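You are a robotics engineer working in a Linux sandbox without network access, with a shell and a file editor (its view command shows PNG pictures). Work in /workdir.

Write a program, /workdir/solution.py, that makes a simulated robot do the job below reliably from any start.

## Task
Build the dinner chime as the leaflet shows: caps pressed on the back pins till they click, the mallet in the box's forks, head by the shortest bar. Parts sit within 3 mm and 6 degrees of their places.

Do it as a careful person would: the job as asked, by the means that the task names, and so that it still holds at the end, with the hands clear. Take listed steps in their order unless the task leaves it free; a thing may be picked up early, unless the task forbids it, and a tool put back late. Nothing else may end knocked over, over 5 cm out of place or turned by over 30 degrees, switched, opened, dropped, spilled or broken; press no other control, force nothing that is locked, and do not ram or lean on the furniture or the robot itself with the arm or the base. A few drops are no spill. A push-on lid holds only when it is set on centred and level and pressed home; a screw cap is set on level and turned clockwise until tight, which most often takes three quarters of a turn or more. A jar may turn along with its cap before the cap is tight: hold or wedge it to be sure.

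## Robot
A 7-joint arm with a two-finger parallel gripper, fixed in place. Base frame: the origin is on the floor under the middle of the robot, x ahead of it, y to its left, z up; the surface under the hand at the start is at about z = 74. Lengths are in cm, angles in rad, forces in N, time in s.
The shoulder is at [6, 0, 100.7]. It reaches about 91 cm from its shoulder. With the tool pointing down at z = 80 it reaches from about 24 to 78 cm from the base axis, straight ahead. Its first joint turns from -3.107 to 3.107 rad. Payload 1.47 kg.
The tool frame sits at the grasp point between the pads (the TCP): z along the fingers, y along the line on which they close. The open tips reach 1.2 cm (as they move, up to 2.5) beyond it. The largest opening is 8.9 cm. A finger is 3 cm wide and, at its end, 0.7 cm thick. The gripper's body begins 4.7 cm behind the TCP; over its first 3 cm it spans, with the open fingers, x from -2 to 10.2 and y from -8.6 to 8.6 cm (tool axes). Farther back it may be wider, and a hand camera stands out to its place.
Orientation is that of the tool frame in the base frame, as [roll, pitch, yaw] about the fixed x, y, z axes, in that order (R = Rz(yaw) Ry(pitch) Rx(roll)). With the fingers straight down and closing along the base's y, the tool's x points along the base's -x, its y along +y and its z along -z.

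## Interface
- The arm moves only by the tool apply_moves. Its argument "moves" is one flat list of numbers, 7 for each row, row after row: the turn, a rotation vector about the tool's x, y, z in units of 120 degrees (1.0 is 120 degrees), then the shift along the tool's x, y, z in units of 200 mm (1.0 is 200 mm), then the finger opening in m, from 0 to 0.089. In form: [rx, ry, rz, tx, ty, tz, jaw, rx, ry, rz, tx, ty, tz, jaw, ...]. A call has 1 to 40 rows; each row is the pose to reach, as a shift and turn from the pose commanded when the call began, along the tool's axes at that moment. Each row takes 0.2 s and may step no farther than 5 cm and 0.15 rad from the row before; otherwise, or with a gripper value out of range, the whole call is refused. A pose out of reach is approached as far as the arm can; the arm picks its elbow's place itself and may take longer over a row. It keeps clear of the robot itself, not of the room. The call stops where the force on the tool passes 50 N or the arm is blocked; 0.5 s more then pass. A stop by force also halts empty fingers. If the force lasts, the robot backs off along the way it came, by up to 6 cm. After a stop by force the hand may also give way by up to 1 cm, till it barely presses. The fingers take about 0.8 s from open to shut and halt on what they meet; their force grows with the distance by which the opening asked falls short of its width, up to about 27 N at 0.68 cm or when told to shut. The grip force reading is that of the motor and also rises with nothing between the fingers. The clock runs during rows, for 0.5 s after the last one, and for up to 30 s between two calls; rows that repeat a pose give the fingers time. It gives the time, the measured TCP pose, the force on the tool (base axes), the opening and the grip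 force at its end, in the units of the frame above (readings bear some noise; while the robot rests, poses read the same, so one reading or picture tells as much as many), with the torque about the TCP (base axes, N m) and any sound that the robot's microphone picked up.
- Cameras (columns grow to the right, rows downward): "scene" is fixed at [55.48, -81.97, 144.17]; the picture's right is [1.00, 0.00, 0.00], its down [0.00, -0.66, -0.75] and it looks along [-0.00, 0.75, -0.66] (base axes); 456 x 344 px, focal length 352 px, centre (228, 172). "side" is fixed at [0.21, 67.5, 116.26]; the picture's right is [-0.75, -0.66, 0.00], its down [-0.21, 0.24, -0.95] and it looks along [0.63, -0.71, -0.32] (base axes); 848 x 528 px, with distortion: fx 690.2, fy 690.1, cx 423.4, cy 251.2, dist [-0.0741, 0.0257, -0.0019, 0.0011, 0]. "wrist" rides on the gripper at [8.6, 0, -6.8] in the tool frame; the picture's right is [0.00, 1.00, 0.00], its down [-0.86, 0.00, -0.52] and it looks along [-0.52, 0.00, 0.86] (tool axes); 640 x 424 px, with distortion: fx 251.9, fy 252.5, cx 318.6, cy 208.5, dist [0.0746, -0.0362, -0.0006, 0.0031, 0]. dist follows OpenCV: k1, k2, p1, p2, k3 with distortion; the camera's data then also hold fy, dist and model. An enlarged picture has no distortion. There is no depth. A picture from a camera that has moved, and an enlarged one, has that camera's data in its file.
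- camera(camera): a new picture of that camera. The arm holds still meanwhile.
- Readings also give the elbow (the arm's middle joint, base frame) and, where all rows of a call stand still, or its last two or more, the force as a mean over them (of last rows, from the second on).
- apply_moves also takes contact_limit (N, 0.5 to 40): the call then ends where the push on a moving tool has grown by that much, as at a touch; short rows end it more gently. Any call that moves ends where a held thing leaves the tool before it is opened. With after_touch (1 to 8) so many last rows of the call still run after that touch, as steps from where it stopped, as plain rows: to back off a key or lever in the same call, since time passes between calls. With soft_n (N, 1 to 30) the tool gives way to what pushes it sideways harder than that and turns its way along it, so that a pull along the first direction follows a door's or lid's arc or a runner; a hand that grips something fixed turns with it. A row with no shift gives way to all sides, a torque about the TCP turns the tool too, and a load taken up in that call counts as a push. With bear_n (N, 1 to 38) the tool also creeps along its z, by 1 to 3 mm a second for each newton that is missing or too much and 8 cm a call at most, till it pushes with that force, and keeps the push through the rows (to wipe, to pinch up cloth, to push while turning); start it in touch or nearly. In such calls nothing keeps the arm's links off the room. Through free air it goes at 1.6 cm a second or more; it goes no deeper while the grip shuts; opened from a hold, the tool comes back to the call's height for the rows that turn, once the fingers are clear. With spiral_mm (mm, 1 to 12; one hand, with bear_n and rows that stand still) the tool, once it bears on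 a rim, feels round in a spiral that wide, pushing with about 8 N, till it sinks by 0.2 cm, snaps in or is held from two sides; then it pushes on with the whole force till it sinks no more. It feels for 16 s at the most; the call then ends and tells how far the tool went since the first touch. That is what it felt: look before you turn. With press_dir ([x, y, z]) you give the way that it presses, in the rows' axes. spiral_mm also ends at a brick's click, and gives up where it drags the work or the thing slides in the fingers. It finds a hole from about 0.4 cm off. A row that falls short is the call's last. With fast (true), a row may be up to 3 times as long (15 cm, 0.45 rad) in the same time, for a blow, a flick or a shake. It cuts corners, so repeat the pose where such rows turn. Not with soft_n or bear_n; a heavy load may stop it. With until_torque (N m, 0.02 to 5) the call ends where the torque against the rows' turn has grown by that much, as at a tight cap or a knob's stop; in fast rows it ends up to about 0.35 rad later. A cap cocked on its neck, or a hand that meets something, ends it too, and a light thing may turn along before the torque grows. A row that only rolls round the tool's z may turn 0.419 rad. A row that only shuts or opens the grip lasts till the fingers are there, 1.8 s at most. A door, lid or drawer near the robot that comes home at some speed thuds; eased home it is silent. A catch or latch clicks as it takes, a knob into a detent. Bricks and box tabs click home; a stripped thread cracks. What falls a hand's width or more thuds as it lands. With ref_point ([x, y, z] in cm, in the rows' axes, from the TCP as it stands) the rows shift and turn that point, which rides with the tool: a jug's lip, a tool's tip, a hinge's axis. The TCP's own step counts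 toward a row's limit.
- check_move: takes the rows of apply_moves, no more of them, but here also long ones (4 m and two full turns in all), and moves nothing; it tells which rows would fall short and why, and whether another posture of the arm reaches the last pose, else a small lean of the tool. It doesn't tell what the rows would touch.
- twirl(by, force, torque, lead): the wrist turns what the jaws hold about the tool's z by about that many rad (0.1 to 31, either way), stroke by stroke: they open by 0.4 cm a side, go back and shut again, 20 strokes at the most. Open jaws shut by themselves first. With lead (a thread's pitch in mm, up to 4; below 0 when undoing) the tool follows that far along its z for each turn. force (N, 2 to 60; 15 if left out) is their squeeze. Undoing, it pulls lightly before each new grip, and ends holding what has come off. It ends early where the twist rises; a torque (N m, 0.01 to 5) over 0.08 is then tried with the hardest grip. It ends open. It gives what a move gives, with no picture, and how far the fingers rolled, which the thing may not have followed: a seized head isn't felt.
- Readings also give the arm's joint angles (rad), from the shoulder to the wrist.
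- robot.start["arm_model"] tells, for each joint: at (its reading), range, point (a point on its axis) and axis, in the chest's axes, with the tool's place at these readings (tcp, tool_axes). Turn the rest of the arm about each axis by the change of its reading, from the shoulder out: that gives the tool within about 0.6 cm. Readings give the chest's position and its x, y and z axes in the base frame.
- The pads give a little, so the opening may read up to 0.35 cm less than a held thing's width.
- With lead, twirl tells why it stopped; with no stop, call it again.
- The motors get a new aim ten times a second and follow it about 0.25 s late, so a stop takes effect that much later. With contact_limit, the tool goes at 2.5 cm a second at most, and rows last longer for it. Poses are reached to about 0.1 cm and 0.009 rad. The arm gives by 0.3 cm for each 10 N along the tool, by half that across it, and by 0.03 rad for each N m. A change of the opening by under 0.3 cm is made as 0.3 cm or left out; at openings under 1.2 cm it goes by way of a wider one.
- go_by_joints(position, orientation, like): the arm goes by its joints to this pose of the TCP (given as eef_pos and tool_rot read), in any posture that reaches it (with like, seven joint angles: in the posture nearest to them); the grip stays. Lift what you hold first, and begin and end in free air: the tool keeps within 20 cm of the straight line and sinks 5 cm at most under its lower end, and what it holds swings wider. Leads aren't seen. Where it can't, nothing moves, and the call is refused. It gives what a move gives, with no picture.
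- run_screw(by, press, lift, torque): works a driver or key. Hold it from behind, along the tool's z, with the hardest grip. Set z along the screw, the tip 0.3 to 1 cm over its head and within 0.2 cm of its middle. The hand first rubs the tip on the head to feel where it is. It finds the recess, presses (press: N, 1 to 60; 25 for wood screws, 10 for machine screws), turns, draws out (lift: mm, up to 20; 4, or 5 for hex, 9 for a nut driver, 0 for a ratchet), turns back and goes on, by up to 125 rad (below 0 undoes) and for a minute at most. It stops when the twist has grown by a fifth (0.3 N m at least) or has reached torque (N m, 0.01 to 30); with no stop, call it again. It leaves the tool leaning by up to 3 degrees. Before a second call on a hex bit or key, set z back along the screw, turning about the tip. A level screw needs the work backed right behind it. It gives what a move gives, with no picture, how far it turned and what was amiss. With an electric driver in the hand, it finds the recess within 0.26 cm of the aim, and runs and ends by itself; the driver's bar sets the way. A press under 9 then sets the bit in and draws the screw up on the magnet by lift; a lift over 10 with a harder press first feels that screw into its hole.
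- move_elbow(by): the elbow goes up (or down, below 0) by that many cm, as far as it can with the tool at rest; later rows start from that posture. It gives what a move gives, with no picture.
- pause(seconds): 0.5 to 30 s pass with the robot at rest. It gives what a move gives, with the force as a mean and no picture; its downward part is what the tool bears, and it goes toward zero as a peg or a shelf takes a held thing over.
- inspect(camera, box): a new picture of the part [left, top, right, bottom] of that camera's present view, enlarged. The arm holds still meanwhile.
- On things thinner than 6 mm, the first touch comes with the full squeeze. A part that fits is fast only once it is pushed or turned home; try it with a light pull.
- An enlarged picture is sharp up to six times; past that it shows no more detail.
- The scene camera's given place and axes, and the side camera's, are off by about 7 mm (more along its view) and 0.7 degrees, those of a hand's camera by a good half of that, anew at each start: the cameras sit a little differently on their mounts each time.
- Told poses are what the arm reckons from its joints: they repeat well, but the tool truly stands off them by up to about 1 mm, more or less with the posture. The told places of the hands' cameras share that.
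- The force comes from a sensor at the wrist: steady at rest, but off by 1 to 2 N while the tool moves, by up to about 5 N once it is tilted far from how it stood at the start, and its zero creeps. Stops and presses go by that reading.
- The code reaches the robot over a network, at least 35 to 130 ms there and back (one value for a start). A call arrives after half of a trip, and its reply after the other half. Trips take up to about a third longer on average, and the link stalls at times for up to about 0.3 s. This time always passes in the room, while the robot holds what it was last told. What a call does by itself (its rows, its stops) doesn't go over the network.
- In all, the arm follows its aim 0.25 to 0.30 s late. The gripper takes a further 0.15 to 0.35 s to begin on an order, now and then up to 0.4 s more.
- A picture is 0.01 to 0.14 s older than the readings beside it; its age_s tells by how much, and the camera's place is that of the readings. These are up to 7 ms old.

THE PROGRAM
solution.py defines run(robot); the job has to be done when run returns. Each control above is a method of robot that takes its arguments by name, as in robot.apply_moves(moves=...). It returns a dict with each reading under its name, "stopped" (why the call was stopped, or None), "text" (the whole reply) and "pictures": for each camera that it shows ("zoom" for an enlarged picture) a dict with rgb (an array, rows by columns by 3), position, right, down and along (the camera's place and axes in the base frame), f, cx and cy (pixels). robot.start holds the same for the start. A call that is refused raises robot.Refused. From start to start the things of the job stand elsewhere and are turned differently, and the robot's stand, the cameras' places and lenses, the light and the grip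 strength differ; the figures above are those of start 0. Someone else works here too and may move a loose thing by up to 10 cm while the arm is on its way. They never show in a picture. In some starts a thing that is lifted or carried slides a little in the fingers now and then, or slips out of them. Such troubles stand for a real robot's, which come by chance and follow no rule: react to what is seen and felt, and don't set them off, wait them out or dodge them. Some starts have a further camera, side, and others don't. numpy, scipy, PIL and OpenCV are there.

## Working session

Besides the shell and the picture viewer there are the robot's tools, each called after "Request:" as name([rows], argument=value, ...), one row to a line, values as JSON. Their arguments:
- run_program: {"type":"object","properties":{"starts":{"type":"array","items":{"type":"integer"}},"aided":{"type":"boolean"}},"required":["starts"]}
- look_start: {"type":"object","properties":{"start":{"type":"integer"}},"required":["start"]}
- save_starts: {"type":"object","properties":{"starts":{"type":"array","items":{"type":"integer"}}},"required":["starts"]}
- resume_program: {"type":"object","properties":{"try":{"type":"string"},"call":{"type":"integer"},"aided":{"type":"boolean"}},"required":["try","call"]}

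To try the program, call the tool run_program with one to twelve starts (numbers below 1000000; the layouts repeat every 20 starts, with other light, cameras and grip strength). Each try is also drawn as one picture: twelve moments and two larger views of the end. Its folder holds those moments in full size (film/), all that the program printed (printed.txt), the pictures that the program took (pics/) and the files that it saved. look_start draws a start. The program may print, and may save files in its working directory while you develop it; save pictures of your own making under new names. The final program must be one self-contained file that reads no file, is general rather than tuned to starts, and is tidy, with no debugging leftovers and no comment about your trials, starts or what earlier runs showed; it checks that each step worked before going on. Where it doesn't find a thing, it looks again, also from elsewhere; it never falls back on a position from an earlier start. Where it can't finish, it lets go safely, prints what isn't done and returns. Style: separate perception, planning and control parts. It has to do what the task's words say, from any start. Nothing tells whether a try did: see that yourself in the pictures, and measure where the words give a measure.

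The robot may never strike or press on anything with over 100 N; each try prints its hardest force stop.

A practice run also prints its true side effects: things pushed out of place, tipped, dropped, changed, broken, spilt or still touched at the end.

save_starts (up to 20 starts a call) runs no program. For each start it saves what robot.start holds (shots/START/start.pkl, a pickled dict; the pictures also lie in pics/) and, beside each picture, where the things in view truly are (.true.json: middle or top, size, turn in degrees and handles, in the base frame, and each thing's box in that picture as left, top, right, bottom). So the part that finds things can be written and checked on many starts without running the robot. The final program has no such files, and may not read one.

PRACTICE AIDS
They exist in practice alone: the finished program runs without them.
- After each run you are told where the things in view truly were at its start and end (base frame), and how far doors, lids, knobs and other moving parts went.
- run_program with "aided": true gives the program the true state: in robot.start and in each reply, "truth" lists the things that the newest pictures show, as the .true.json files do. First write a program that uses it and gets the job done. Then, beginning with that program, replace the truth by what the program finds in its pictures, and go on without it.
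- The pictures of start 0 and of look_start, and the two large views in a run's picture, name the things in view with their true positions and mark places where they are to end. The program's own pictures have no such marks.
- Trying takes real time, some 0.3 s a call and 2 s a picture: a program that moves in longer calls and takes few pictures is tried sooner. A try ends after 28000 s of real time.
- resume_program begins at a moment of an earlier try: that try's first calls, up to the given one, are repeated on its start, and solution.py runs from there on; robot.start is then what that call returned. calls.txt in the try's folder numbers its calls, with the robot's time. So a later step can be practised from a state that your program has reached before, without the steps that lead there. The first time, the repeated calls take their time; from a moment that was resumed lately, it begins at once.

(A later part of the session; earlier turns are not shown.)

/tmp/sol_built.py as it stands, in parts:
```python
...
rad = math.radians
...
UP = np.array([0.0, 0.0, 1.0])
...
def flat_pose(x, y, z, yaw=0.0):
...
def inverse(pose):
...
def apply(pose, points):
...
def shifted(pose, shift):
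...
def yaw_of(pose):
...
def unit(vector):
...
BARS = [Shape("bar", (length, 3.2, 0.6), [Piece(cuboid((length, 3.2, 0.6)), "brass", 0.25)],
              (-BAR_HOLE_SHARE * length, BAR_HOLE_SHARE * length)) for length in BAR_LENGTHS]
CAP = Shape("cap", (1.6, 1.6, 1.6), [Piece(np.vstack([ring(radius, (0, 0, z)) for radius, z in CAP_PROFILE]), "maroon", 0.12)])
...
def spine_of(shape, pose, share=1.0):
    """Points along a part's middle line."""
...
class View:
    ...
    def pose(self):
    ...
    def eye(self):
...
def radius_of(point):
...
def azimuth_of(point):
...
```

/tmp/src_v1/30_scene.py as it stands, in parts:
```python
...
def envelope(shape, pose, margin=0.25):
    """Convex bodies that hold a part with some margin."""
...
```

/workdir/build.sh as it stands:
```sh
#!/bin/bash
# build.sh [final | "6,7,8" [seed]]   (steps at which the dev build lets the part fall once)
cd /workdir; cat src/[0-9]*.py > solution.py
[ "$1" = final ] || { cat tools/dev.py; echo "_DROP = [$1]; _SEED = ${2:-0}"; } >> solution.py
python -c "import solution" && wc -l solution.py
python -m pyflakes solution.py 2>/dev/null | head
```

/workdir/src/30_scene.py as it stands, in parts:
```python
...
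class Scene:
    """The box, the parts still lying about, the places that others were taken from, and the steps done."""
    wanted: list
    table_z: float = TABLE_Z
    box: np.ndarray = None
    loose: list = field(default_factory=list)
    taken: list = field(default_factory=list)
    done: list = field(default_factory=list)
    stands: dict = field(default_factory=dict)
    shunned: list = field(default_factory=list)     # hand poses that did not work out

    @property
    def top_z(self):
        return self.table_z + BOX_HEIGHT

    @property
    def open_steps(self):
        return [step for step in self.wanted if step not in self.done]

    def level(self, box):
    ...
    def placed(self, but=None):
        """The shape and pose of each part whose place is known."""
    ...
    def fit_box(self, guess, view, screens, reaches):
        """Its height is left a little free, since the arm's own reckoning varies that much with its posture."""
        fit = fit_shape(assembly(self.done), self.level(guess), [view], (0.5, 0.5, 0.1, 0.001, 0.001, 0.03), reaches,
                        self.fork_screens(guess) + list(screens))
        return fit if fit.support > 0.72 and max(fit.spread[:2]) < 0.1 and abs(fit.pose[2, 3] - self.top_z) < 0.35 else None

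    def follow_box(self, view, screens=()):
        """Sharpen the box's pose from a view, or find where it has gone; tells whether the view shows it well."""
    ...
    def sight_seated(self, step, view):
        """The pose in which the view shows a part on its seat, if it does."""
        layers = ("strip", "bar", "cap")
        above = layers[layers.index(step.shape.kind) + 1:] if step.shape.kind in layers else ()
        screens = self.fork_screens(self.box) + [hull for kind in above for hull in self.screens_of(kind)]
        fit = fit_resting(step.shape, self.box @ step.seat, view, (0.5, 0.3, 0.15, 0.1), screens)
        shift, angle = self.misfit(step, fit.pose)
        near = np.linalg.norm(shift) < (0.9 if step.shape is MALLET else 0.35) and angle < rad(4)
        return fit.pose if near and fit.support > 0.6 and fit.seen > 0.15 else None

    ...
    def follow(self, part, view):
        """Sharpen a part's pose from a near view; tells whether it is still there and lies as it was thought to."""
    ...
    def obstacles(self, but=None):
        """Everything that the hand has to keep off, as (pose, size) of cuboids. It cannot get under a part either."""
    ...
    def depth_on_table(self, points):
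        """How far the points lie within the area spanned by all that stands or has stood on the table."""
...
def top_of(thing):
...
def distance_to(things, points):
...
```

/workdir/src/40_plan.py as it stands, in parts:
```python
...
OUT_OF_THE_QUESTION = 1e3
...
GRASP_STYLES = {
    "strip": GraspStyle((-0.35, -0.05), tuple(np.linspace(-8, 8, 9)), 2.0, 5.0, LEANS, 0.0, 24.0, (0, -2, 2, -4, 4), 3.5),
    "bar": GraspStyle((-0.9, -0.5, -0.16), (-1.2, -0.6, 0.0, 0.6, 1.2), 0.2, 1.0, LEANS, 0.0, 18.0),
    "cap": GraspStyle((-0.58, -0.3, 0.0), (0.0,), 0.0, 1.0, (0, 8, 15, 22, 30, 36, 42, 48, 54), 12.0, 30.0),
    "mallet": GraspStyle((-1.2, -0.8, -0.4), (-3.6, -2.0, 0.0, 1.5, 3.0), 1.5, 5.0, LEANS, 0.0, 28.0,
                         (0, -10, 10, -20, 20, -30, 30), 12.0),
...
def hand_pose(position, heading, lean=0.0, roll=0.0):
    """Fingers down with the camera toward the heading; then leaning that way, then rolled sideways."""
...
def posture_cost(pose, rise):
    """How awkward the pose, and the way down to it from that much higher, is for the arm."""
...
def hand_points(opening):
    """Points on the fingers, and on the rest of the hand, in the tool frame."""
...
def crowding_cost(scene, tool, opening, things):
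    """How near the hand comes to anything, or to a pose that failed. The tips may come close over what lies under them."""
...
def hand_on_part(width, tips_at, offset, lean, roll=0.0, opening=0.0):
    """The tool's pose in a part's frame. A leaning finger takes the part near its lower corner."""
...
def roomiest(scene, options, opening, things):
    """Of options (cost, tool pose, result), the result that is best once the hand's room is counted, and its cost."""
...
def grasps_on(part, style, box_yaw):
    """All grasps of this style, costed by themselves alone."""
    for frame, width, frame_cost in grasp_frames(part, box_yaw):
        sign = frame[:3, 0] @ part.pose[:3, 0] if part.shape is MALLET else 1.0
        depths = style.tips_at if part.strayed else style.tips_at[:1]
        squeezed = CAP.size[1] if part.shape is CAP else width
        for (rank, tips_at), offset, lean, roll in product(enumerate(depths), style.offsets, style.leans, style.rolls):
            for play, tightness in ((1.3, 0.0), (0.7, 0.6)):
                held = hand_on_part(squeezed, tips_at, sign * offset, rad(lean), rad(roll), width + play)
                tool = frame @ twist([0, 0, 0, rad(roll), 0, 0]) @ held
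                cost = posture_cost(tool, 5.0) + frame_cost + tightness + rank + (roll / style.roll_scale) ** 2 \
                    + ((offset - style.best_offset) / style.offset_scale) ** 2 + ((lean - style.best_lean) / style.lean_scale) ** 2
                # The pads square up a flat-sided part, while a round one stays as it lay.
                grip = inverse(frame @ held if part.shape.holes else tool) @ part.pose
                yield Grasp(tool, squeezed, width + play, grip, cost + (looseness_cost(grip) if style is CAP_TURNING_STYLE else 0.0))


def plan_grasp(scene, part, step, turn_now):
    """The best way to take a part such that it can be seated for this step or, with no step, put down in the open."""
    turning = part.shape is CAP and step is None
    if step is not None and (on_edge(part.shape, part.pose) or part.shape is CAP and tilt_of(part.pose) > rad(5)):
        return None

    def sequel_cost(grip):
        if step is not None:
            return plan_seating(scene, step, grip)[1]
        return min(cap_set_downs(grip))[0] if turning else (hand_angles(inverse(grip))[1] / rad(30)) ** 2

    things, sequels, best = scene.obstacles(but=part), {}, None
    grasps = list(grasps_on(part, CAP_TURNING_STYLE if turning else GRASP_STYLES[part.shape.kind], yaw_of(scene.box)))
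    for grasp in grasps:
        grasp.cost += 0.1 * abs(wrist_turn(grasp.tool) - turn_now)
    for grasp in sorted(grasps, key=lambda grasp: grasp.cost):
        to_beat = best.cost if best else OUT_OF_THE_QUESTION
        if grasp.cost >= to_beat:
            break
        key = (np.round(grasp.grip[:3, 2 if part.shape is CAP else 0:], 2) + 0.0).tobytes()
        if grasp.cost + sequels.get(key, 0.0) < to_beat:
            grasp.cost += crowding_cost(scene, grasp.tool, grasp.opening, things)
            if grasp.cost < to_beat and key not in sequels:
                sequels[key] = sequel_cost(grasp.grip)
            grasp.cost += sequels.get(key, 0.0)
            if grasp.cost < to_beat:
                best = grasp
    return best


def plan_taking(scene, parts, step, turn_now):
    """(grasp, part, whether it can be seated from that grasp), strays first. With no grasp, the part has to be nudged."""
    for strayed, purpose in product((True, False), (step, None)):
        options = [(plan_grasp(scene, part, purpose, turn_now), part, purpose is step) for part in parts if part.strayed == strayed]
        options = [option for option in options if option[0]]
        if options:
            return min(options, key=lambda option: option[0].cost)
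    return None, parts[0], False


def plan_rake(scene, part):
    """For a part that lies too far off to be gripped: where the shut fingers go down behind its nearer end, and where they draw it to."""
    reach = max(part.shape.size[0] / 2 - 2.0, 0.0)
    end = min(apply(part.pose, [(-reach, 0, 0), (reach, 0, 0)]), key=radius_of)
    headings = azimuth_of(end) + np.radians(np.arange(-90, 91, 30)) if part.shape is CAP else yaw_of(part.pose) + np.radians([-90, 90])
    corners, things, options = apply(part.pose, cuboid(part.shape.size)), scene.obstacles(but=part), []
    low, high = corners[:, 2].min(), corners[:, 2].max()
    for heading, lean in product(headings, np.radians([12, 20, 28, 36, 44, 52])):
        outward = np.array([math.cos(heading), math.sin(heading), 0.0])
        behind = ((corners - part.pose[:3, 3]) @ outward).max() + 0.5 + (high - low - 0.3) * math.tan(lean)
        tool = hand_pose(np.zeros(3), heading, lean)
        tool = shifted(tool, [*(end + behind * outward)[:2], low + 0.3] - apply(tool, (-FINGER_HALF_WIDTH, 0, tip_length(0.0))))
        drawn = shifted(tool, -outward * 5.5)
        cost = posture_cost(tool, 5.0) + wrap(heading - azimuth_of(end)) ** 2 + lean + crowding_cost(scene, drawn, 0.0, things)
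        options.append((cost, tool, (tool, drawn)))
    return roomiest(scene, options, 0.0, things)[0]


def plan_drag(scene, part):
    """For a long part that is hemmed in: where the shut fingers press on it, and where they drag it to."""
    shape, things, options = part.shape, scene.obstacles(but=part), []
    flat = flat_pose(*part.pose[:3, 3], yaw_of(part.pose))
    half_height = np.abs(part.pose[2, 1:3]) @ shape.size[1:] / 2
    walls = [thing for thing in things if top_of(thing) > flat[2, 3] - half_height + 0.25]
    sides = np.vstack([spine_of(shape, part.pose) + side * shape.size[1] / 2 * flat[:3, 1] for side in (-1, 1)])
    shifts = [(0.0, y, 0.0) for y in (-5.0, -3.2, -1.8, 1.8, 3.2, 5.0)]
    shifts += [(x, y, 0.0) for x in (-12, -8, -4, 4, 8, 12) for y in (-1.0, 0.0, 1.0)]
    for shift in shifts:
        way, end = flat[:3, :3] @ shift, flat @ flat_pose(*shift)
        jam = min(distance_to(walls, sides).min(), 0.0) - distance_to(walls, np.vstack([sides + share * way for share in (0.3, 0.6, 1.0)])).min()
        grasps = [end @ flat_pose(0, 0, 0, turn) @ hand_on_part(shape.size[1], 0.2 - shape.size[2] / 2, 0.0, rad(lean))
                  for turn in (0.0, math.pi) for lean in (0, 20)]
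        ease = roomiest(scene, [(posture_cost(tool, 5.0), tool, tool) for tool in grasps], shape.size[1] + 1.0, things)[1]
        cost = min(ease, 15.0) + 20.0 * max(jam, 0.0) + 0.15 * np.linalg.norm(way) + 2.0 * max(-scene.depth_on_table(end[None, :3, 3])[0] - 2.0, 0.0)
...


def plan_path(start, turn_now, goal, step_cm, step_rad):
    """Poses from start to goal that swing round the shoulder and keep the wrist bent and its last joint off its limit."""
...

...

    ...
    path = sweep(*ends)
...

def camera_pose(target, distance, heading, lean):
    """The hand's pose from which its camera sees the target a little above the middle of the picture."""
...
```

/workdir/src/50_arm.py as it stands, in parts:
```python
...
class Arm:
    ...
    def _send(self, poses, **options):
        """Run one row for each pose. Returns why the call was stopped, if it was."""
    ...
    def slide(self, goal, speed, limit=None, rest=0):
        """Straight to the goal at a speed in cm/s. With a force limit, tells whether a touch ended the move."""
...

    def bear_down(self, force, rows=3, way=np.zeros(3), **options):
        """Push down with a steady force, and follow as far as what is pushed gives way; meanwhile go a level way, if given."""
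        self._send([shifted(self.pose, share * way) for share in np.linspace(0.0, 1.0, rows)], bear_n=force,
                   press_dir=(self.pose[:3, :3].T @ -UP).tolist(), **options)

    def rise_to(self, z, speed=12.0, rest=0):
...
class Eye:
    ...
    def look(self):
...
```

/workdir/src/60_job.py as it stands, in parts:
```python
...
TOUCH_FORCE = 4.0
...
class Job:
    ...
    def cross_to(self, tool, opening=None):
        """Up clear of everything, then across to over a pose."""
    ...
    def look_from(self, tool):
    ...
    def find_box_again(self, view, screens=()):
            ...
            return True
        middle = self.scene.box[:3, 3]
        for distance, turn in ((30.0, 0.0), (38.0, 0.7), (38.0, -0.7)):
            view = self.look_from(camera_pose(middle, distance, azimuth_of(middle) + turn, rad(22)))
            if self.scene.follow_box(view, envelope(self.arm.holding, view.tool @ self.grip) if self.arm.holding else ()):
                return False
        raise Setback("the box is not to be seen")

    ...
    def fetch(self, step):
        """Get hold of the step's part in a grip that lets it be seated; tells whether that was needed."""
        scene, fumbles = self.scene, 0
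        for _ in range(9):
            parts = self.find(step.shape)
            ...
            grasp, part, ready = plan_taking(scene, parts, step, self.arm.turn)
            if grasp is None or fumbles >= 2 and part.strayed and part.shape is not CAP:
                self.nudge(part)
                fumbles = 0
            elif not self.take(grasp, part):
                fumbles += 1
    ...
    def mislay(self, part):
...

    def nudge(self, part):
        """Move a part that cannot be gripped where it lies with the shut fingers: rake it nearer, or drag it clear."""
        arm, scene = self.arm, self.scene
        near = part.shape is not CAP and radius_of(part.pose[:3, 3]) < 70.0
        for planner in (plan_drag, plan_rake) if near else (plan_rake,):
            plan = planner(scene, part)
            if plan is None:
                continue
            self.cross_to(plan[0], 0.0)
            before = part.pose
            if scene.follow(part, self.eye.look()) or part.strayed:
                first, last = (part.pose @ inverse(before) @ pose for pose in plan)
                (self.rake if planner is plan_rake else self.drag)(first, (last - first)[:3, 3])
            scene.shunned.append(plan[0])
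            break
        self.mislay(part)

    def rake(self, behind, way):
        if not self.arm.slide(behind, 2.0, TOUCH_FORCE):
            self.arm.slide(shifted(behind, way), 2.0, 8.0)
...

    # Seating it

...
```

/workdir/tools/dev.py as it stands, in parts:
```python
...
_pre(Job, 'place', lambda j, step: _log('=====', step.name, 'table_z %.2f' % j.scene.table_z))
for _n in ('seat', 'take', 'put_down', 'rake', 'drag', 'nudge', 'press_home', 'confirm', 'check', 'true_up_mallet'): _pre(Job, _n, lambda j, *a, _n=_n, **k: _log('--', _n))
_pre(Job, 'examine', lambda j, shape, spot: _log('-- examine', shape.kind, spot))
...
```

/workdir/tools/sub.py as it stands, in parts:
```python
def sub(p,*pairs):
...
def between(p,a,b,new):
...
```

```bash
cd /workdir && cat src/25_detect.py src/27_stray.py
```

```text
# ---------------------------------------------------------------------------------------------------------------------
# Perception: finding things
# ---------------------------------------------------------------------------------------------------------------------

SHOULDER = np.array([6.0, 0.0, 100.7])
FARTHEST = 93.0
SHADE_OF = {"strip": "green", "bar": "gold", "cap": "red", "mallet": "tan"}
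LAID_OUT_AT = {"strip": 0.5, "bar": RACK_HEIGHT + 0.3, "cap": 0.8, "mallet": 2.55}
IN_HAND = {"strip": (1.5, 0.2, 0.3, 0.01, 0.15, 0.03), "bar": (1.5, 0.2, 0.3, 0.01, 0.15, 0.03),
           "cap": (0.4, 0.2, 0.2, 0.005, 0.005, 0.001), "mallet": (1.5, 0.2, 0.3, 0.001, 0.15, 0.03)}


@dataclass
class Blob:
    """A patch of one shade, laid out on a level plane."""
    centre: np.ndarray
    yaw: float
    length: float
    width: float
    area: float
    whole: bool


def radius_of(point):
    return math.hypot(point[0] - SHOULDER[0], point[1] - SHOULDER[1])


def azimuth_of(point):
    return math.atan2(point[1] - SHOULDER[1], point[0] - SHOULDER[0])


def find_blobs(view, shade, z, least_pixels=12):
    _, labels, stats, _ = cv2.connectedComponentsWithStats((view.shade(shade) > 0.5).astype(np.uint8), connectivity=4)
    blobs = []
    for label in np.flatnonzero(stats[:, cv2.CC_STAT_AREA] >= least_pixels):
        if label == 0:
            continue
        contours, _ = cv2.findContours((labels == label).astype(np.uint8), cv2.RETR_EXTERNAL, cv2.CHAIN_APPROX_NONE)
        points = view.on_plane(max(contours, key=len)[:, 0], z)
        flat = points[:, :2].astype(np.float32)
        (x, y), (a, b), degrees = cv2.minAreaRect(flat)
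        if radius_of((x, y)) > FARTHEST:
            continue
        pixel = np.linalg.norm(np.array([x, y, z]) - view.eye) / view.focal
        blobs.append(Blob(np.array([x, y, z]), rad(degrees) + (0 if a >= b else math.pi / 2), max(a, b) + pixel,
                          min(a, b) + pixel, cv2.contourArea(flat), bool(view.sees(points, border=1).all())))
    return blobs


def slide_along(view, blob, shapes):
    """Which of the long, holed shapes the blob is a part of, and where along its axis that shape lies.

    The holes decide, since glare, a finger or the picture's border may cut the blob short.
    """
    axis = flat_pose(*(blob.centre + UP * shapes[0].size[2] / 2), blob.yaw)
    step, width = 0.1, shapes[0].size[1]
    xs = np.arange(-240, 241) * step

    def profile(image, y):
        return view.sample(image, view.project(apply(axis, np.column_stack([xs, np.full(len(xs), y), 0 * xs])))[0])

    seen = view.sees(apply(axis, np.column_stack([xs, 0 * xs, 0 * xs])), border=2)
    darkest = np.min([profile(view.light, y) for y in np.linspace(-0.15, 0.15, 5) * width], axis=0)
    dots = np.clip(1 - darkest / np.maximum(np.minimum(np.roll(darkest, 8), np.roll(darkest, -8)), 0.02), 0, 0.5) * 2
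    likeness = np.max([profile(view.shade(shapes[0].pieces[0].shade), y * width) for y in (-0.27, 0.27)], axis=0)
    best = (0.0, None)
    for shape in shapes:
        length = shape.size[0]
        play = (length - blob.length) / 2 + 1.0
        for centre in np.arange(-play, play, step):
            holes = np.round((centre + np.array(shape.holes)) / step).astype(int) + len(xs) // 2
            holes = holes[seen[holes]]
            out = np.abs(xs - centre) - length / 2
            inside, beyond = seen & (out < -0.3), seen & (out > 0.6) & (out < 1.6)
            if len(holes) < 2 or np.sort(dots[holes])[-2] < 0.25:
                continue
            score = dots[holes].mean() + likeness[inside].mean() - (0.5 * likeness[beyond].mean() if beyond.any() else 0.2)
            if score > best[0]:
                best = (score, (shape, flat_pose(*blob.centre, blob.yaw) @ flat_pose(centre, 0, 0)))
    return best[1]


def guess_parts(view, kind, z):
    """The shapes and rough poses of the parts of this kind in the view, were their middles at this height."""
    guesses = []
    for blob in find_blobs(view, SHADE_OF[kind], z):
        slant = np.linalg.norm(blob.centre[:2] - view.eye[:2]) / (view.eye[2] - z)
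        pose = flat_pose(*blob.centre, blob.yaw)
        if kind == "cap":
            if 0.9 < blob.width < 2.6 and blob.length < 2.6 + 2.5 * slant:
                guesses.append((CAP, pose))
        elif kind == "mallet":
            if 9.0 < blob.length < 19.5 and blob.width < 2.2 + slant:
                for flip in (0.0, math.pi):
                    turned = pose @ flat_pose(0, 0, 0, flip) @ flat_pose(blob.length / 2 - SHAFT_END, 0, 0)
                    if (view.share("dark", apply(turned, ring(0.8, (HEAD_X, 0, 0), 12))) or 0) > 0.5:
                        guesses.append((MALLET, turned))
        else:
            shapes = BARS if kind == "bar" else [STRIP]
            length, width, height = shapes[0].size
            if 5.0 < blob.length < length + 2.0 and 0.6 * width < blob.width < width + 0.8 + 1.3 * height * slant:
                guesses += filter(None, [slide_along(view, blob, shapes)])
    return guesses


def fit_resting(shape, guess, view, reaches=(0.8, 0.4, 0.2, 0.1), screens=()):
    """The pose of a part that rests at the guess's height and tilt."""
    attitude = pose_of(guess[:3, :3], 0.0)
    tilted = replace(shape, pieces=[replace(piece, points=apply(attitude, piece.points)) for piece in shape.pieces])
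    spins = shape is CAP and abs(guess[2, 2]) > 0.9
    fit = fit_shape(tilted, flat_pose(*guess[:3, 3]), [view], ON_TABLE[:5] + (0.002,) if spins else ON_TABLE, reaches, screens)
    return replace(fit, pose=fit.pose @ attitude)


def find_parts(view, kind, z):
    fits = [(shape, fit_resting(shape, guess, view)) for shape, guess in guess_parts(view, kind, z)]
    return [(shape, fit) for shape, fit in fits if fit.support > 0.65 and fit.seen > 0.5]


def bore_agreement(view, pose):
    """1 if the cap's end that faces the camera looks as the pose says (only its foot has a bore), -1 if not, else 0."""
    facing = pose[:3, 2] @ unit(view.eye - pose[:3, 3])
    middle, rim = (apply(pose, ring(radius, (0, 0, math.copysign(0.8, facing)), 12)) for radius in (0.12, 0.48))
    if abs(facing) < 0.3 or not view.sees(middle).all():
        return 0
    light = [np.median(view.sample(view.light, view.project(points)[0])) for points in (middle, rim)]
    return 1 if (light[0] < 0.6 * light[1]) == (facing < 0) else -1


def fit_in_hand(shape, grip, view):
    """The pose of the held part. It is taken to be as high and as level as before unless the view says otherwise."""
    guess, between, shape = view.tool @ grip, shape is CAP, close_up(shape)
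    fine = (0.5, 0.3, 0.15, 0.08, 0.04)
    kept = fit_shape(shape, guess, [view], np.multiply(IN_HAND[shape.kind], (1, 1, 0.02, 0.2, 0.01, 1)), fine, past_fingers=between)
    free = fit_shape(shape, kept.pose, [view], IN_HAND[shape.kind], fine, past_fingers=between)

    def merit(fit):
        return fit.support * min(fit.seen / 0.5, 1.0) - 0.3 * fit.error - min(fit.spread[0], 0.2)

    if merit(free) < (0.5 if between else 0.75):
        if between:
            starts = [guess @ flat_pose(0, 0, -slide) for slide in (0.3, 0.6)]
        else:
            pad = apply(inverse(grip), UP * 1.5)
            starts = [guess @ twist([*pad, 0, tip, 0]) @ twist([slide - pad[0], -pad[1], -pad[2], 0, 0, 0])
                      for slide in (-2.0, -1.0, 0.0, 1.0, 2.0) for tip in (-0.3, -0.15, 0.0, 0.15, 0.3)]
        fits = [fit_shape(shape, start, [view], IN_HAND[shape.kind], (0.7, 0.3, 0.1, 0.04), past_fingers=between) for start in starts]
        free = max([free] + fits, key=merit)
    return free if merit(free) > merit(kept) + (0.15 if between else 0.06) else kept


def frame_template(yaw, cell):
    """Positive just inside the box's outline and negative just outside of it."""
    half = math.ceil(21.5 / cell)
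    ys, xs = np.mgrid[-half:half + 1, -half:half + 1] * cell
    u, v = xs * math.cos(yaw) + ys * math.sin(yaw), ys * math.cos(yaw) - xs * math.sin(yaw)
    out = np.maximum(np.abs(u) - BOX_SIZE[0] / 2, np.abs(v) - BOX_SIZE[1] / 2)
    inner, outer = (out < 0) & (out > -2.0), (out > 0) & (out < 2.0)
    return (inner / inner.sum() - outer / outer.sum()).astype(np.float32)


def find_box(view, top_z, yaw_hint=None):
    """The box's pose from one view. The sound holes tell its front from its back unless a rough turn is known."""
    cell, count = 0.5, 220
    origin = view.eye[:2] - cell * count / 2
    wood, known = view.plan_map(view.shade("wood") - 0.5, top_z, origin, cell, count)
    best = (0.0, None)
    for yaw in np.radians(np.arange(0, 180, 4)):
        template = frame_template(yaw, cell)
        _, score, _, (column, row) = cv2.minMaxLoc(cv2.matchTemplate(wood, template, cv2.TM_CCORR))
        if score > best[0]:
            x, y = origin + (np.array([column, row]) + len(template) // 2) * cell
            best = (score, flat_pose(x, y, top_z, yaw))
    if best[0] < 0.45:
        return None
    guesses = [best[1] @ flat_pose(0, 0, 0, k * math.pi / 2) for k in range(4)]
    if yaw_hint is not None:
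        guesses = [min(guesses, key=lambda guess: abs(wrap(yaw_of(guess) - yaw_hint)))]
    fits = [fit_shape(BOX, guess, [view], (2.0, 2.0, 0.5, 0.01, 0.01, 0.1), (1.8, 1.0, 0.6, 0.3)) for guess in guesses]
    if yaw_hint is None:
        holes = np.vstack([ring(0.5, (x, BAR_ROW_Y, 0), 6) for x in BAR_XS])
        fits = [fit for fit in fits if (view.share("hole", apply(fit.pose, holes)) or 0) > 0.7]
    if not fits:
        return None
    fit = max(fits, key=lambda fit: fit.support)
    fit.pose = flat_pose(*fit.pose[:2, 3], top_z, yaw_of(fit.pose))
    return fit



# ---------------------------------------------------------------------------------------------------------------------
# Perception: parts that have strayed and may lie anyhow
# ---------------------------------------------------------------------------------------------------------------------

def carve_lumps(views, shape, centre, radius, table_z, screens):
    """Clouds of points round a centre that have the part's shade from all sides, the likeliest first."""
    cell = 0.35
    across = np.arange(-radius, radius, cell)
    grid = np.stack(np.meshgrid(centre[0] + across, centre[1] + across, table_z + np.arange(0.2, 9.0, cell), indexing="ij"), axis=-1)
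    points = grid.reshape(-1, 3)
    alike = np.array([view.sample(view.shade(SHADE_OF[shape.kind]), view.project(points)[0].reshape(len(across), -1, 2)).ravel() > 0.5
                      for view in views])
    some = np.flatnonzero(alike.sum(axis=0) >= 2)
    seen = np.array([view.sees(points[some], screens, border=0) for view in views])
    votes, against = (seen & alike[:, some]).sum(axis=0), (seen & ~alike[:, some]).sum(axis=0)
    score = np.zeros(len(points))
    score[some] = np.where(votes >= 2, votes - 0.5 * against, 0.0)
    labels, count = ndimage.label(score.reshape(grid.shape[:3]) > 0, np.ones((3, 3, 3)))
    lumps = []
    for label in range(1, count + 1):
        members = np.flatnonzero(labels.ravel() == label)
        levels = [level for level in (3.0, 2.0, 1.5) if (score[members] >= level).sum() * cell ** 3 > 0.12 * np.prod(shape.size)]
        if levels:
            cloud = points[members[score[members] >= levels[0]]]
            lumps.append((np.linalg.norm(cloud.mean(axis=0)[:2] - centre[:2]) - 20.0 * levels[0], cloud))
    return [cloud for _, cloud in sorted(lumps, key=lambda lump: lump[0])]


def find_dots(view, shade):
    """The directions in which a view shows small dark spots within a material."""
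    kernel = cv2.getStructuringElement(cv2.MORPH_ELLIPSE, (13, 13))
    around, within = (cv2.morphologyEx(image, cv2.MORPH_CLOSE, kernel) for image in (view.light, view.shade(shade)))
    _, _, stats, centres = cv2.connectedComponentsWithStats(((view.light < 0.72 * around) & (within > 0.5)).astype(np.uint8))
    small = (stats[:, [cv2.CC_STAT_WIDTH, cv2.CC_STAT_HEIGHT]].max(axis=1) <= 14) & (stats[:, cv2.CC_STAT_AREA] >= 3)
    return [unit(point - view.eye) for point in view.on_plane(centres[small], 0.0)] if small.any() else []


def along_axis(middle, axis):
    """The pose with its x along the axis and its y level."""
    y = unit(np.cross(UP, axis))
    return pose_of(np.column_stack([axis, y, np.cross(axis, y)]), middle)


def poses_by_holes(shape, views, table_z):
    """The poses in which two neighbouring holes of a part would be at dark spots that two views agree on."""
    dots = {view: find_dots(view, shape.pieces[0].shade) for view in views}
    poses = []
    for one, other in combinations(views, 2):
        holes = []
        for ray, other_ray in product(dots[one], dots[other]):
            lengths = np.linalg.lstsq(np.column_stack([ray, -other_ray]), other.eye - one.eye, rcond=None)[0]
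            here, there = one.eye + lengths[0] * ray, other.eye + lengths[1] * other_ray
            if np.linalg.norm(here - there) < 0.25 and table_z < here[2] < table_z + 12.0:
                holes.append((here + there) / 2)
        for first, second in combinations(holes, 2):
            axis = unit(second - first)
            if abs(np.linalg.norm(second - first) - (shape.holes[1] - shape.holes[0])) < 0.3 and abs(axis[2]) < 0.8:
                for x in np.add(shape.holes[:-1], shape.holes[1:]) / 2:
                    pose = along_axis((first + second) / 2, axis) @ flat_pose(x, 0, -shape.size[2] / 2)
                    if all(gap_xy(pose, known) > 0.6 or abs(axis @ known[:3, 0]) < 0.99 for known in poses):
                        poses.append(pose)
    return poses


def poses_by_cloud(shape, cloud):
    """The ways in which a long part might fill a cloud of points."""
    middle = cloud.mean(axis=0)
    axis = np.linalg.svd(cloud - middle, full_matrices=False)[2][0]
    rolls = {"strip": (0, 90), "bar": (0, 35, -35, 70, -70), "mallet": (0,)}[shape.kind]
    return [along_axis(middle, sign * axis) @ twist([0, 0, 0, rad(roll), 0, 0])
            for sign in ((1, -1) if shape is MALLET else (1,)) for roll in rolls]


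def settled(shape, pose, table_z):
    """The fitted pose, right side up as far as the part's symmetry goes, and on the table if it is nearly so."""
    if shape is MALLET:
        return along_axis(pose[:3, 3], pose[:3, 0])
    if shape is CAP:
        tilt = min((0.0, math.pi / 2, math.pi), key=lambda rest: abs(tilt_of(pose) - rest))
        if abs(tilt_of(pose) - tilt) > rad(12):
            return pose
        pose = flat_pose(*pose[:3, 3], math.atan2(pose[1, 2], pose[0, 2])) @ twist([0, 0, 0, 0, tilt, 0])
    else:
        pose = pose if pose[2, 2] >= 0 else pose @ twist([0, 0, 0, math.pi, 0, 0])
        if abs(pose[2, 0]) > rad(1.2):
            return pose
        pose = pose @ twist([0, 0, 0, *pose[:3, :3].T @ np.cross(pose[:3, 0], pose[:3, 0] * [1, 1, 0])])
    over_table = apply(pose, shape.pieces[0].points)[:, 2].min() - table_z
    return shifted(pose, -UP * over_table) if over_table < 0.3 else pose


def aligned(view, shape, pose):
    """A twin of the view with its camera shifted till the part appears at the pose, for the arm's reckoning is not that fine."""
    fit = fit_shape(shape, pose, [view], (0.15, 0.15, 0.15, 0.001, 0.001, 0.001), (0.3, 0.12))
    shift, sight = pose[:3, 3] - fit.pose[:3, 3], unit(pose[:3, 3] - view.eye)
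    twin = copy(view)
    twin.told = shifted(view.told, shift - (shift @ sight) * sight)
    return twin


def merit_of(fit):
    return fit.support * min(fit.seen / 0.5, 1.0) - 0.05 * fit.error


def fit_stray_cap(cloud, views, screens):
    """The best fit of a cap to the place of a cloud of points: upright, on its head or on its side."""
    def fit_from(pose):
        twins = views
        for reaches in ((0.6, 0.3), (0.25, 0.15)):
            pose = fit_shape(CAP, pose, twins, (0.6, 0.6, 0.6, 0.1, 0.1, 0.001), reaches, screens).pose
            twins = [aligned(view, CAP, pose) for view in views]
        return fit_shape(CAP, pose, twins, (0.2, 0.2, 0.2, 0.2, 0.2, 0.001), (0.15, 0.08, 0.04), screens)

    turns = [(0, 0), (0, 180)] + [(yaw, 90) for yaw in range(0, 360, 30)]
    fits = [fit_from(flat_pose(*cloud.mean(axis=0), rad(yaw)) @ twist([0, 0, 0, 0, rad(tilt), 0])) for yaw, tilt in turns]
    return max(fits, key=lambda fit: merit_of(fit) - 0.1 * sum(bore_agreement(view, fit.pose) < 0 for view in views))


def fit_long_stray(shape, guesses, views, known):
    """The best fit of a long part from these guesses, other than to the known ones. If it is level, it lies on a face."""
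    def fit_from(guess, roll=0.001):
        return fit_shape(shape, guess, views, (2.0, 0.6, 0.6, roll, 0.05, 0.05), (1.0, 0.5, 0.25, 0.15, 0.1))

    def merit(fit):
        taken = any(distance_to([(pose, (shape.size[0] + 6.0, 0.0, 2.0))], spine_of(shape, fit.pose, 0.6)).max() < 0.7 for pose in known)
        return 0.0 if taken else merit_of(fit) - 0.1 * (0.1 < abs(fit.pose[2, 1]) < 0.97)

    fits = sorted(map(fit_from, guesses), key=merit, reverse=True)
    best = max(fits + [fit_from(fit.pose @ flat_pose(slide, 0, 0)) for fit in fits[:2] for slide in np.arange(-7.5, 7.6, 1.5)], key=merit)
    if shape.holes and (abs(best.pose[2, 0]) > rad(2) or best.support < 0.5):
        rolled = [fit_from(best.pose @ twist([slide, 0, 0, roll, 0, 0]), 0.2) for roll in (-0.3, 0.3) for slide in (-2.0, 0.0, 2.0)]
        best = max([best] + [fit for fit in rolled if merit_of(fit) > merit_of(best) + 0.04], key=merit_of)
    return best if merit(best) else replace(best, support=0.0)


def stray_places(scene, shape, views, spot):
    """Where round a spot the views suggest that the part lies, the likeliest place first."""
    places = [cloud.mean(axis=0) for cloud in carve_lumps(views, shape, spot, 22.0, scene.table_z, scene.screens_of(shape.kind))]
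    guesses = poses_by_holes(shape, views, scene.table_z) if shape.holes else []
    fit = fit_long_stray(shape, guesses, views, scene.poses_of(shape.kind)) if guesses else None
    return ([fit.pose[:3, 3]] if fit and fit.support > 0.5 else []) + places


def find_stray(scene, shape, views, place):
    """The pose of a part that lies anyhow at about this place, or None."""
    screens = scene.screens_of(shape.kind)
    clouds = carve_lumps(views, shape, place, 0.8 * shape.size[0] + 2.0, scene.table_z, screens)
    if shape is CAP:
        fit = fit_stray_cap(clouds[0], views, screens) if clouds else None
    else:
        guesses = (poses_by_holes(shape, views, scene.table_z) if shape.holes else []) + (poses_by_cloud(shape, clouds[0]) if clouds else [])
        fit = fit_long_stray(shape, guesses, views, scene.poses_of(shape.kind)) if guesses else None
    return settled(shape, fit.pose, scene.table_z) if fit and fit.support > 0.5 and fit.seen > 0.3 else None
```

```bash
cd /workdir && for k in bar strip cap mallet; do echo $k; grep -h "sight_seated $k" runs/02[0-2]_*/log.txt | sed -E 's/.*sup ([0-9.]+) seen ([0-9.]+).*/\1/' | sort -n | awk '{a[NR]=$1} END {printf "n=%d: ", NR; for(i=1;i<=NR && i<=30;i++) printf "%s ", a[i]; print " median", a[int(NR/2)]}'; done; echo box; grep -h "fit_box box" runs/021_*/log.txt | sed -E 's/.*sup ([0-9.]+) seen ([0-9.]+).*/\1/' | sort -n | awk '{a[NR]=$1} END {printf "n=%d: ", NR; for(i=1;i<=NR && i<=40;i++) printf "%s ", a[i]; print " median", a[int(NR/2)]}'; grep -H "sight_seated bar" runs/02[0-2]_*/log.txt | awk '{for(i=1;i<=NF;i++) if($i=="sup" && $(i+1)<0.9) print}' | cut -c1-190
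```

```text
bar
n=158: 0.67 0.69 0.76 0.79 0.79 0.81 0.81 0.82 0.82 0.82 0.83 0.84 0.85 0.88 0.89 0.89 0.89 0.89 0.90 0.90 0.93 0.94 0.94 0.94 0.94 0.94 0.95 0.96 0.96 0.97  median 1.00
strip
n=82: 0.73 0.82 0.86 0.87 0.87 0.87 0.88 0.88 0.89 0.89 0.90 0.91 0.91 0.91 0.92 0.92 0.93 0.93 0.93 0.94 0.94 0.94 0.95 0.95 0.95 0.95 0.96 0.96 0.96 0.96  median 0.98
cap
n=75: 0.22 0.23 0.26 0.28 0.31 0.35 0.48 0.49 0.58 0.59 0.59 0.59 0.59 0.60 0.61 0.61 0.61 0.61 0.62 0.63 0.64 0.66 0.66 0.67 0.67 0.71 0.71 0.71 0.72 0.73  median 0.80
mallet
n=38: 0.70 0.72 0.78 0.80 0.80 0.80 0.83 0.84 0.89 0.89 0.90 0.91 0.91 0.92 0.92 0.92 0.92 0.93 0.93 0.93 0.94 0.94 0.95 0.96 0.96 0.96 0.96 0.97 0.97 0.97  median 0.93
box
n=404: 0.00 0.00 0.00 0.01 0.01 0.01 0.02 0.76 0.76 0.78 0.78 0.79 0.80 0.80 0.80 0.80 0.80 0.81 0.81 0.82 0.83 0.83 0.83 0.83 0.84 0.84 0.84 0.84 0.84 0.84 0.85 0.85 0.85 0.85 0.85 0.86 0.86 0.86 0.86 0.86  median 0.93
runs/020_start113/log.txt:[376 594s] sight_seated bar (68.47 2.83 79.62|-0.0 -0.0 -0.7) <-0.02 0.03 0.00|-0.0 -0.0 -0.7> sup 0.76 seen 1.00 err 0.61 sd [0.23 0.15 0.19 0.11 0.11 0.14]
runs/020_start113/log.txt:[376 594s] sight_seated bar (70.08 -13.95 79.62|0.0 -0.0 -1.1) <-0.02 -0.03 0.00|0.0 -0.0 -1.1> sup 0.69 seen 1.00 err 0.44 sd [0.23 0.16 0.2  0.11 0.11 0.22]
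runs/020_start113/log.txt:[570 957s] sight_seated bar (68.44 2.90 79.61|-0.0 -0.0 -0.1) <-0.03 0.12 0.00|-0.0 -0.0 -0.1> sup 0.84 seen 1.00 err 0.65 sd [0.23 0.16 0.19 0.11 0.11 0.14]
runs/020_start113/log.txt:[570 957s] sight_seated bar (70.06 -14.04 79.61|0.0 -0.0 -1.8) <0.02 -0.09 0.00|0.0 -0.0 -1.8> sup 0.82 seen 1.00 err 0.62 sd [0.22 0.17 0.2  0.11 0.11 0.23]
runs/021_start120/log.txt:[158 266s] sight_seated bar (57.11 -9.43 79.77|0.0 -0.0 -0.1) <-0.10 0.00 0.01|0.0 -0.0 -0.1> sup 0.89 seen 1.00 err 0.35 sd [0.16 0.08 0.19 0.11 0.11 0.11]
runs/021_start122/log.txt:[279 453s] sight_seated bar (58.50 -31.35 79.65|-0.0 0.0 0.1) <0.13 0.00 0.00|-0.0 0.0 0.1> sup 0.88 seen 0.99 err 0.60 sd [0.19 0.2  0.19 0.11 0.11 0.13]
runs/021_start122/log.txt:[279 453s] sight_seated bar (44.99 -41.67 79.65|0.0 -0.0 -0.7) <-0.04 -0.10 -0.00|0.0 -0.0 -0.7> sup 0.82 seen 1.00 err 0.57 sd [0.2  0.22 0.2  0.11 0.11 0.26]
runs/021_start126/log.txt:[247 399s] sight_seated bar (63.02 -0.14 79.74|-0.0 -0.0 0.1) <-0.01 0.14 0.00|-0.0 -0.0 0.1> sup 0.83 seen 1.00 err 0.64 sd [0.25 0.16 0.19 0.11 0.11 0.15]
runs/021_start126/log.txt:[247 399s] sight_seated bar (63.46 -17.12 79.73|0.0 -0.0 -1.0) <0.01 -0.05 -0.00|0.0 -0.0 -1.0> sup 0.79 seen 0.99 err 0.64 sd [0.23 0.18 0.2  0.11 0.11 0.23]
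runs/021_start128/log.txt:[242 379s] sight_seated bar (57.49 -38.34 79.70|-0.0 -0.0 0.2) <0.08 0.10 0.00|-0.0 -0.0 0.2> sup 0.89 seen 0.96 err 0.59 sd [0.22 0.17 0.19 0.11 0.11 0.14]
runs/022_start100/log.txt:[261 433s] sight_seated bar (65.89 4.72 79.65|-0.0 -0.0 -0.7) <0.03 0.02 0.00|-0.0 -0.0 -0.7> sup 0.81 seen 1.00 err 0.64 sd [0.23 0.14 0.19 0.11 0.11 0.13]
runs/022_start100/log.txt:[261 433s] sight_seated bar (65.97 -12.13 79.65|0.0 -0.0 -0.2) <0.06 -0.03 0.00|0.0 -0.0 -0.2> sup 0.89 seen 1.00 err 0.72 sd [0.22 0.16 0.2  0.11 0.11 0.22]
runs/022_start100/log.txt:[363 585s] sight_seated bar (66.01 -12.12 79.68|0.0 0.0 -0.5) <0.07 -0.04 0.00|0.0 0.0 -0.5> sup 0.81 seen 0.97 err 0.60 sd [0.22 0.17 0.2  0.11 0.11 0.23]
runs/022_start102/log.txt:[723 1113s] sight_seated bar (51.03 -43.06 79.68|0.0 -0.0 -0.4) <-0.03 -0.14 0.00|0.0 -0.0 -0.4> sup 0.67 seen 1.00 err 0.40 sd [0.28 0.37 0.2  0.11 0.11 0.18]
runs/022_start135/log.txt:[619 941s] sight_seated bar (62.10 -1.25 79.63|-0.0 -0.0 -0.1) <0.11 -0.01 0.00|-0.0 -0.0 -0.1> sup 0.85 seen 0.98 err 0.64 sd [0.24 0.15 0.19 0.11 0.11 0.13]
runs/022_start135/log.txt:[619 941s] sight_seated bar (62.71 -18.06 79.63|0.0 -0.0 0.2) <-0.01 -0.04 0.00|0.0 -0.0 0.2> sup 0.79 seen 1.00 err 0.63 sd [0.23 0.16 0.2  0.11 0.11 0.21]
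runs/022_start135/log.txt:[733 1117s] sight_seated bar (62.10 -1.19 79.61|-0.0 -0.0 0.3) <0.09 0.06 0.00|-0.0 -0.0 0.3> sup 0.89 seen 0.96 err 0.58 sd [0.24 0.15 0.19 0.11 0.11 0.14]
runs/022_start135/log.txt:[733 1117s] sight_seated bar (62.71 -18.13 79.61|0.0 -0.0 -0.4) <-0.00 -0.10 0.00|0.0 -0.0 -0.4> sup 0.82 seen 0.99 err 0.63 sd [0.24 0.17 0.2  0.11 0.11 0.23]
```

```bash
cd /workdir && cp -r src /tmp/src_before_shove && cat tools/sub.py && cat > /tmp/ed.py <<'EOF'
import sys; sys.path.insert(0,'tools')
from sub import sub, between
between('src/40_plan.py', 'def plan_drag(scene, part):', 'def plan_path(', '''def plan_shove(scene, part):
    """For a long part that is hemmed in: where the shut fingers go down beside it, and where they push it to."""
    shape, things, options = part.shape, scene.obstacles(but=part), []
    flat = flat_pose(*part.pose[:3, 3], yaw_of(part.pose))
    half = np.abs(flat[:3, :3].T @ part.pose[:3, :3]) @ shape.size / 2
    half_height = np.abs(part.pose[2, 1:3]) @ shape.size[1:] / 2
    walls = [thing for thing in things if top_of(thing) > flat[2, 3] - half_height + 0.25]
    sides = np.vstack([spine_of(shape, part.pose) + side * half[1] * flat[:3, 1] for side in (-1, 1)])
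    for axis, length in [*product([0], (-12, -8, -4, 4, 8, 12)), *product([1], (-5.0, -3.2, -1.8, 1.8, 3.2, 5.0))]:
        way, ahead = length * flat[:3, axis], np.sign(length) * flat[:3, axis]
        jam = min(distance_to(walls, sides).min(), 0.0) - min(distance_to(walls, sides + share * way).min() for share in (0.3, 0.6, 1.0))
        grasps = [shifted(flat, way) @ flat_pose(0, 0, 0, turn) @ hand_on_part(shape.size[1], -0.2 - half_height, offset, rad(lean))
                  for turn in (0.0, math.pi) for lean in (0, 20) for offset in (1.2 - half[0], 0.0, half[0] - 1.2)]
        grasps = [shifted(tool, UP * max(scene.table_z + 0.45 + half_height - flat[2, 3], 0.0)) for tool in grasps]
        ease = roomiest(scene, [(posture_cost(tool, 5.0), tool, tool) for tool in grasps], shape.size[1] + 1.0, things)[1]
        overhang = -scene.depth_on_table(flat[None, :3, 3] + way)[0]
        cost = min(ease, 15.0) + 20.0 * max(jam, 0.0) + 0.15 * abs(length) + 2.0 * max(overhang - 2.0, 0.0)
        behind = flat[:3, 3] - (half[axis] + 0.3) * ahead
        behind[2] = apply(part.pose, (-np.sign(length) * shape.size[0] / 2 * (axis == 0), 0, 0))[2] + half_height
        for turn, lean, depth in product(np.radians([0, 90, 180, 270]), np.radians([0, 15, 30]), (0.35, 0.6, 1.0)):
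            tool = hand_pose(np.zeros(3), yaw_of(flat) + turn, lean)
            fingers = apply(tool, hand_points(0.0)[0])
            low = fingers[:, 2].min()
            tool = shifted(tool, behind - UP * (low + depth) - (fingers[fingers[:, 2] < low + depth + 0.3] @ ahead).max() * ahead)
            pushed = shifted(tool, way + 0.3 * ahead)
            options.append((cost + max(posture_cost(tool, 5.0), posture_cost(pushed, 5.0)) + lean + 0.5 / depth, tool, pushed))
    options = [(cost + max(crowding_cost(scene, shifted(tool, share * (pushed - tool)[:3, 3]), 0.0, things) for share in (0.25, 0.5, 0.75, 1.0)),
                tool, (tool, pushed)) for cost, tool, pushed in options if cost < OUT_OF_THE_QUESTION]
    return roomiest(scene, options, 0.0, things)[0]


''')
sub('src/40_plan.py',
('''        squeezed = CAP.size[1] if part.shape is CAP else width
        for (rank, tips_at), offset, lean, roll in product(enumerate(depths), style.offsets, style.leans, style.rolls):''',
'''        squeezed = CAP.size[1] if part.shape is CAP else width
        for (rank, tips_at), offset, lean, roll in product(enumerate(depths), style.offsets, style.leans, style.rolls):'''),
('''    turning = part.shape is CAP and step is None
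''', '''    turning, style = part.shape is CAP and step is None, GRASP_STYLES[part.shape.kind]
    if step is None and part.shape in BARS:
        style = replace(style, offsets=tuple(np.linspace(-1, 1, 9) * (part.shape.size[0] / 2 - 1.2)), offset_scale=4.0)
'''),
('''CAP_TURNING_STYLE if turning else GRASP_STYLES[part.shape.kind], yaw_of''', '''CAP_TURNING_STYLE if turning else style, yaw_of'''),
('''            grasp.cost += crowding_cost(scene, grasp.tool, grasp.opening, things)
''', '''            grasp.cost += crowding_cost(scene, grasp.tool, grasp.opening, things)
            if part.strayed and bars and distance_to(bars, apply(grasp.tool, hand_points(grasp.opening)[0]) - UP * 0.35).min() < 0:
                grasp.cost += 6.0
'''),
('''    things, sequels, best = scene.obstacles(but=part), {}, None
''', '''    things, sequels, best = scene.obstacles(but=part), {}, None
    bars = [(pose, shape.size) for shape, pose in scene.placed(but=part) if shape in BARS and part.shape in BARS]
'''),
)
between('src/40_plan.py', 'def plan_taking(', 'def plan_rake(', '''def plan_taking(scene, parts, step, turn_now):
    """(grasp, part, whether it can be seated from that grasp), strays first. With no grasp, the part has to be nudged."""
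    for strayed in (True, False):
        options = []
        for purpose, detour in ((step, 0.0), (None, 4.0)):
            if not options or strayed and step.shape in BARS and min(option[0] for option in options) > 6.0:
                grasps = [(plan_grasp(scene, part, purpose, turn_now), part) for part in parts if part.strayed == strayed]
                options += [(grasp.cost + detour, grasp, part, purpose is step) for grasp, part in grasps if grasp]
        if options:
            return min(options, key=lambda option: option[0])[1:]
    return None, parts[0], False


''')
sub('src/50_arm.py',
('''    def bear_down(self, force, rows=3, way=np.zeros(3), **options):
        """Push down with a steady force, and follow as far as what is pushed gives way; meanwhile go a level way, if given."""
        self._send([shifted(self.pose, share * way) for share in np.linspace(0.0, 1.0, rows)], bear_n=force,
                   press_dir=(self.pose[:3, :3].T @ -UP).tolist(), **options)
''', '''    def bear_down(self, force, rows=3, **options):
        """Push down with a steady force, and follow as far as what is pushed gives way."""
        self._send([self.pose] * rows, bear_n=force, press_dir=(self.pose[:3, :3].T @ -UP).tolist(), **options)
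'''))
between('src/60_job.py', '    def nudge(self, part):', '    # Seating it', '''    def nudge(self, part):
        """Move a part that cannot be gripped where it lies with the shut fingers: rake it nearer, or shove it clear."""
        arm, scene, planned_at = self.arm, self.scene, part.pose
        near = part.shape is not CAP and radius_of(part.pose[:3, 3]) < 70.0
        plan = near and plan_shove(scene, part) or plan_rake(scene, part)
        if plan:
            scene.shunned.append(plan[0])
            self.cross_to(plan[0], 0.0)
            if scene.follow(part, self.eye.look()) or part.strayed:
                behind, beyond = (part.pose @ inverse(planned_at) @ pose for pose in plan)
                way = (beyond - behind)[:3, 3]
                if arm.slide(behind, 2.0, TOUCH_FORCE):
                    arm.slide(shifted(arm.pose, UP * 0.15), 1.0)
                if arm.z < behind[2, 3] + 0.5:
                    arm.slide(shifted(arm.pose, way), 2.0, 5.0)
                    arm.slide(shifted(arm.pose, UP * 0.5 - 0.8 * unit(way)), 2.0, 5.0)
        self.mislay(part)

''')
sub('src/60_job.py',
('''        middle = self.scene.box[:3, 3]
        for distance, turn in ((30.0, 0.0), (38.0, 0.7), (38.0, -0.7)):
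            view = self.look_from(camera_pose(middle, distance, azimuth_of(middle) + turn, rad(22)))
            if self.scene.follow_box(view, envelope(self.arm.holding, view.tool @ self.grip) if self.arm.holding else ()):
                return False
''', '''        scene, middle = self.scene, self.scene.box[:3, 3]
        for distance, turn in ((30.0, 0.0), (38.0, 0.7), (38.0, -0.7)):
            view = self.look_from(camera_pose(middle, distance, azimuth_of(middle) + turn, rad(22)))
            if scene.follow_box(view, envelope(self.arm.holding, view.tool @ self.grip) if self.arm.holding else ()):
                if np.linalg.norm(scene.box[:3, 3] - middle) < 0.5:
                    scene.box_support = max(scene.box_support - 0.08, 0.5)
                return False
'''),
('''            if grasp is None or fumbles >= 2 and part.strayed and part.shape is not CAP:
                self.nudge(part)
                fumbles = 0
''', '''            if grasp is None or part.strayed and part.shape is not CAP and (fumbles >= 2 or grasp.cost > 9.0 and not nudged):
                self.nudge(part)
                fumbles, nudged = 0, True
'''),
('''        scene, fumbles = self.scene, 0
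''', '''        scene, fumbles, nudged = self.scene, 0, False
'''))
sub('src/30_scene.py',
('''    shunned: list = field(default_factory=list)     # hand poses that did not work out
''', '''    shunned: list = field(default_factory=list)     # hand poses that did not work out
    box_support: float = 0.72                       # asked of a view of the box; it is eased after each false alarm
'''),
('''fit.support > 0.72 and max(fit.spread[:2]) < 0.1''', '''fit.support > self.box_support and max(fit.spread[:2]) < 0.1'''),
('''near and fit.support > 0.6 and fit.seen''', '''near and fit.support > (0.78 if step.shape in BARS else 0.6) and fit.seen'''))
sub('tools/dev.py', ("'rake', 'drag', ", ""))
EOF
python /tmp/ed.py && ./build.sh "3,4,5" 2 && cat /tmp/pl.py | head -40
```

```text
def sub(p,*pairs):
    p='/workdir/'+p; s=open(p).read()
    for a,b in pairs:
        assert s.count(a)==1,(p,s.count(a),a)
        s=s.replace(a,b)
    open(p,'w').write(s)
def between(p,a,b,new):
    p='/workdir/'+p; s=open(p).read(); i=s.index(a); j=len(s) if b is None else s.index(b,i+1)
    open(p,'w').write(s[:i]+new+s[j:])
2160 solution.py
import sys; sys.path.insert(0,'/workdir/tools')
from data import *
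import time
S=load(); np.set_printoptions(precision=1,suppress=True)
names={'cushion strip':S.STRIP,'pin cap':S.CAP,'mallet':S.MALLET,'longest chime bar':S.BARS[0],'long chime bar':S.BARS[1],'short chime bar':S.BARS[2],'shortest chime bar':S.BARS[3]}
def scene(s):
    T=truth(s); sc=S.Scene(S.leaflet_steps())
    t=[t for t in T if t['name']=='sound box'][0]; sc.box=S.flat_pose(*t['centre'][:2],78.4,np.radians(t['yaw']))
    for t in T:
        sh=names.get(t['name'])
        if sh: sc.loose.append(S.Part(sh,S.flat_pose(*t['centre'][:2],74+S.LAID_OUT_AT[sh.kind],np.radians(t['yaw']+(90 if sh.kind=='bar' else 0)))))
    sc._note_stands(); return sc
if __name__=='__main__':
  for s in range(20):
    sc=scene(s); o=[]; t0=time.time()
    for st in sc.wanted:
        G=[(S.plan_grasp(sc,p,st,0.),p) for p in sc.lying(st.shape)]; G=[g for g in G if g[0]]
        if not G:
            p=sc.lying(st.shape)[0]; r=S.plan_rake(sc,p); o.append(st.shape.kind+':NONE '+str(r and (r[0][:3,3],np.degrees(S.hand_angles(r[0])),S.stretch(r[0]))))
        else:
            g,p=min(G,key=lambda g:g[0].cost); h,l,r=np.degrees(S.hand_angles(g.tool))
            if g.cost>1.8: o.append('%s c%.1f l%.0f r%.0f t%.0f x%.1f w%.1f s%.1f'%(st.shape.kind,g.cost,l,r,np.degrees(S.wrist_turn(g.tool)),g.grip[0,3],g.opening,S.stretch(g.tool)))
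        sc.take_up(p); sc.done.append(st)
    if o: print(s,'%.0fs'%(time.time()-t0),' | '.join(o))
```

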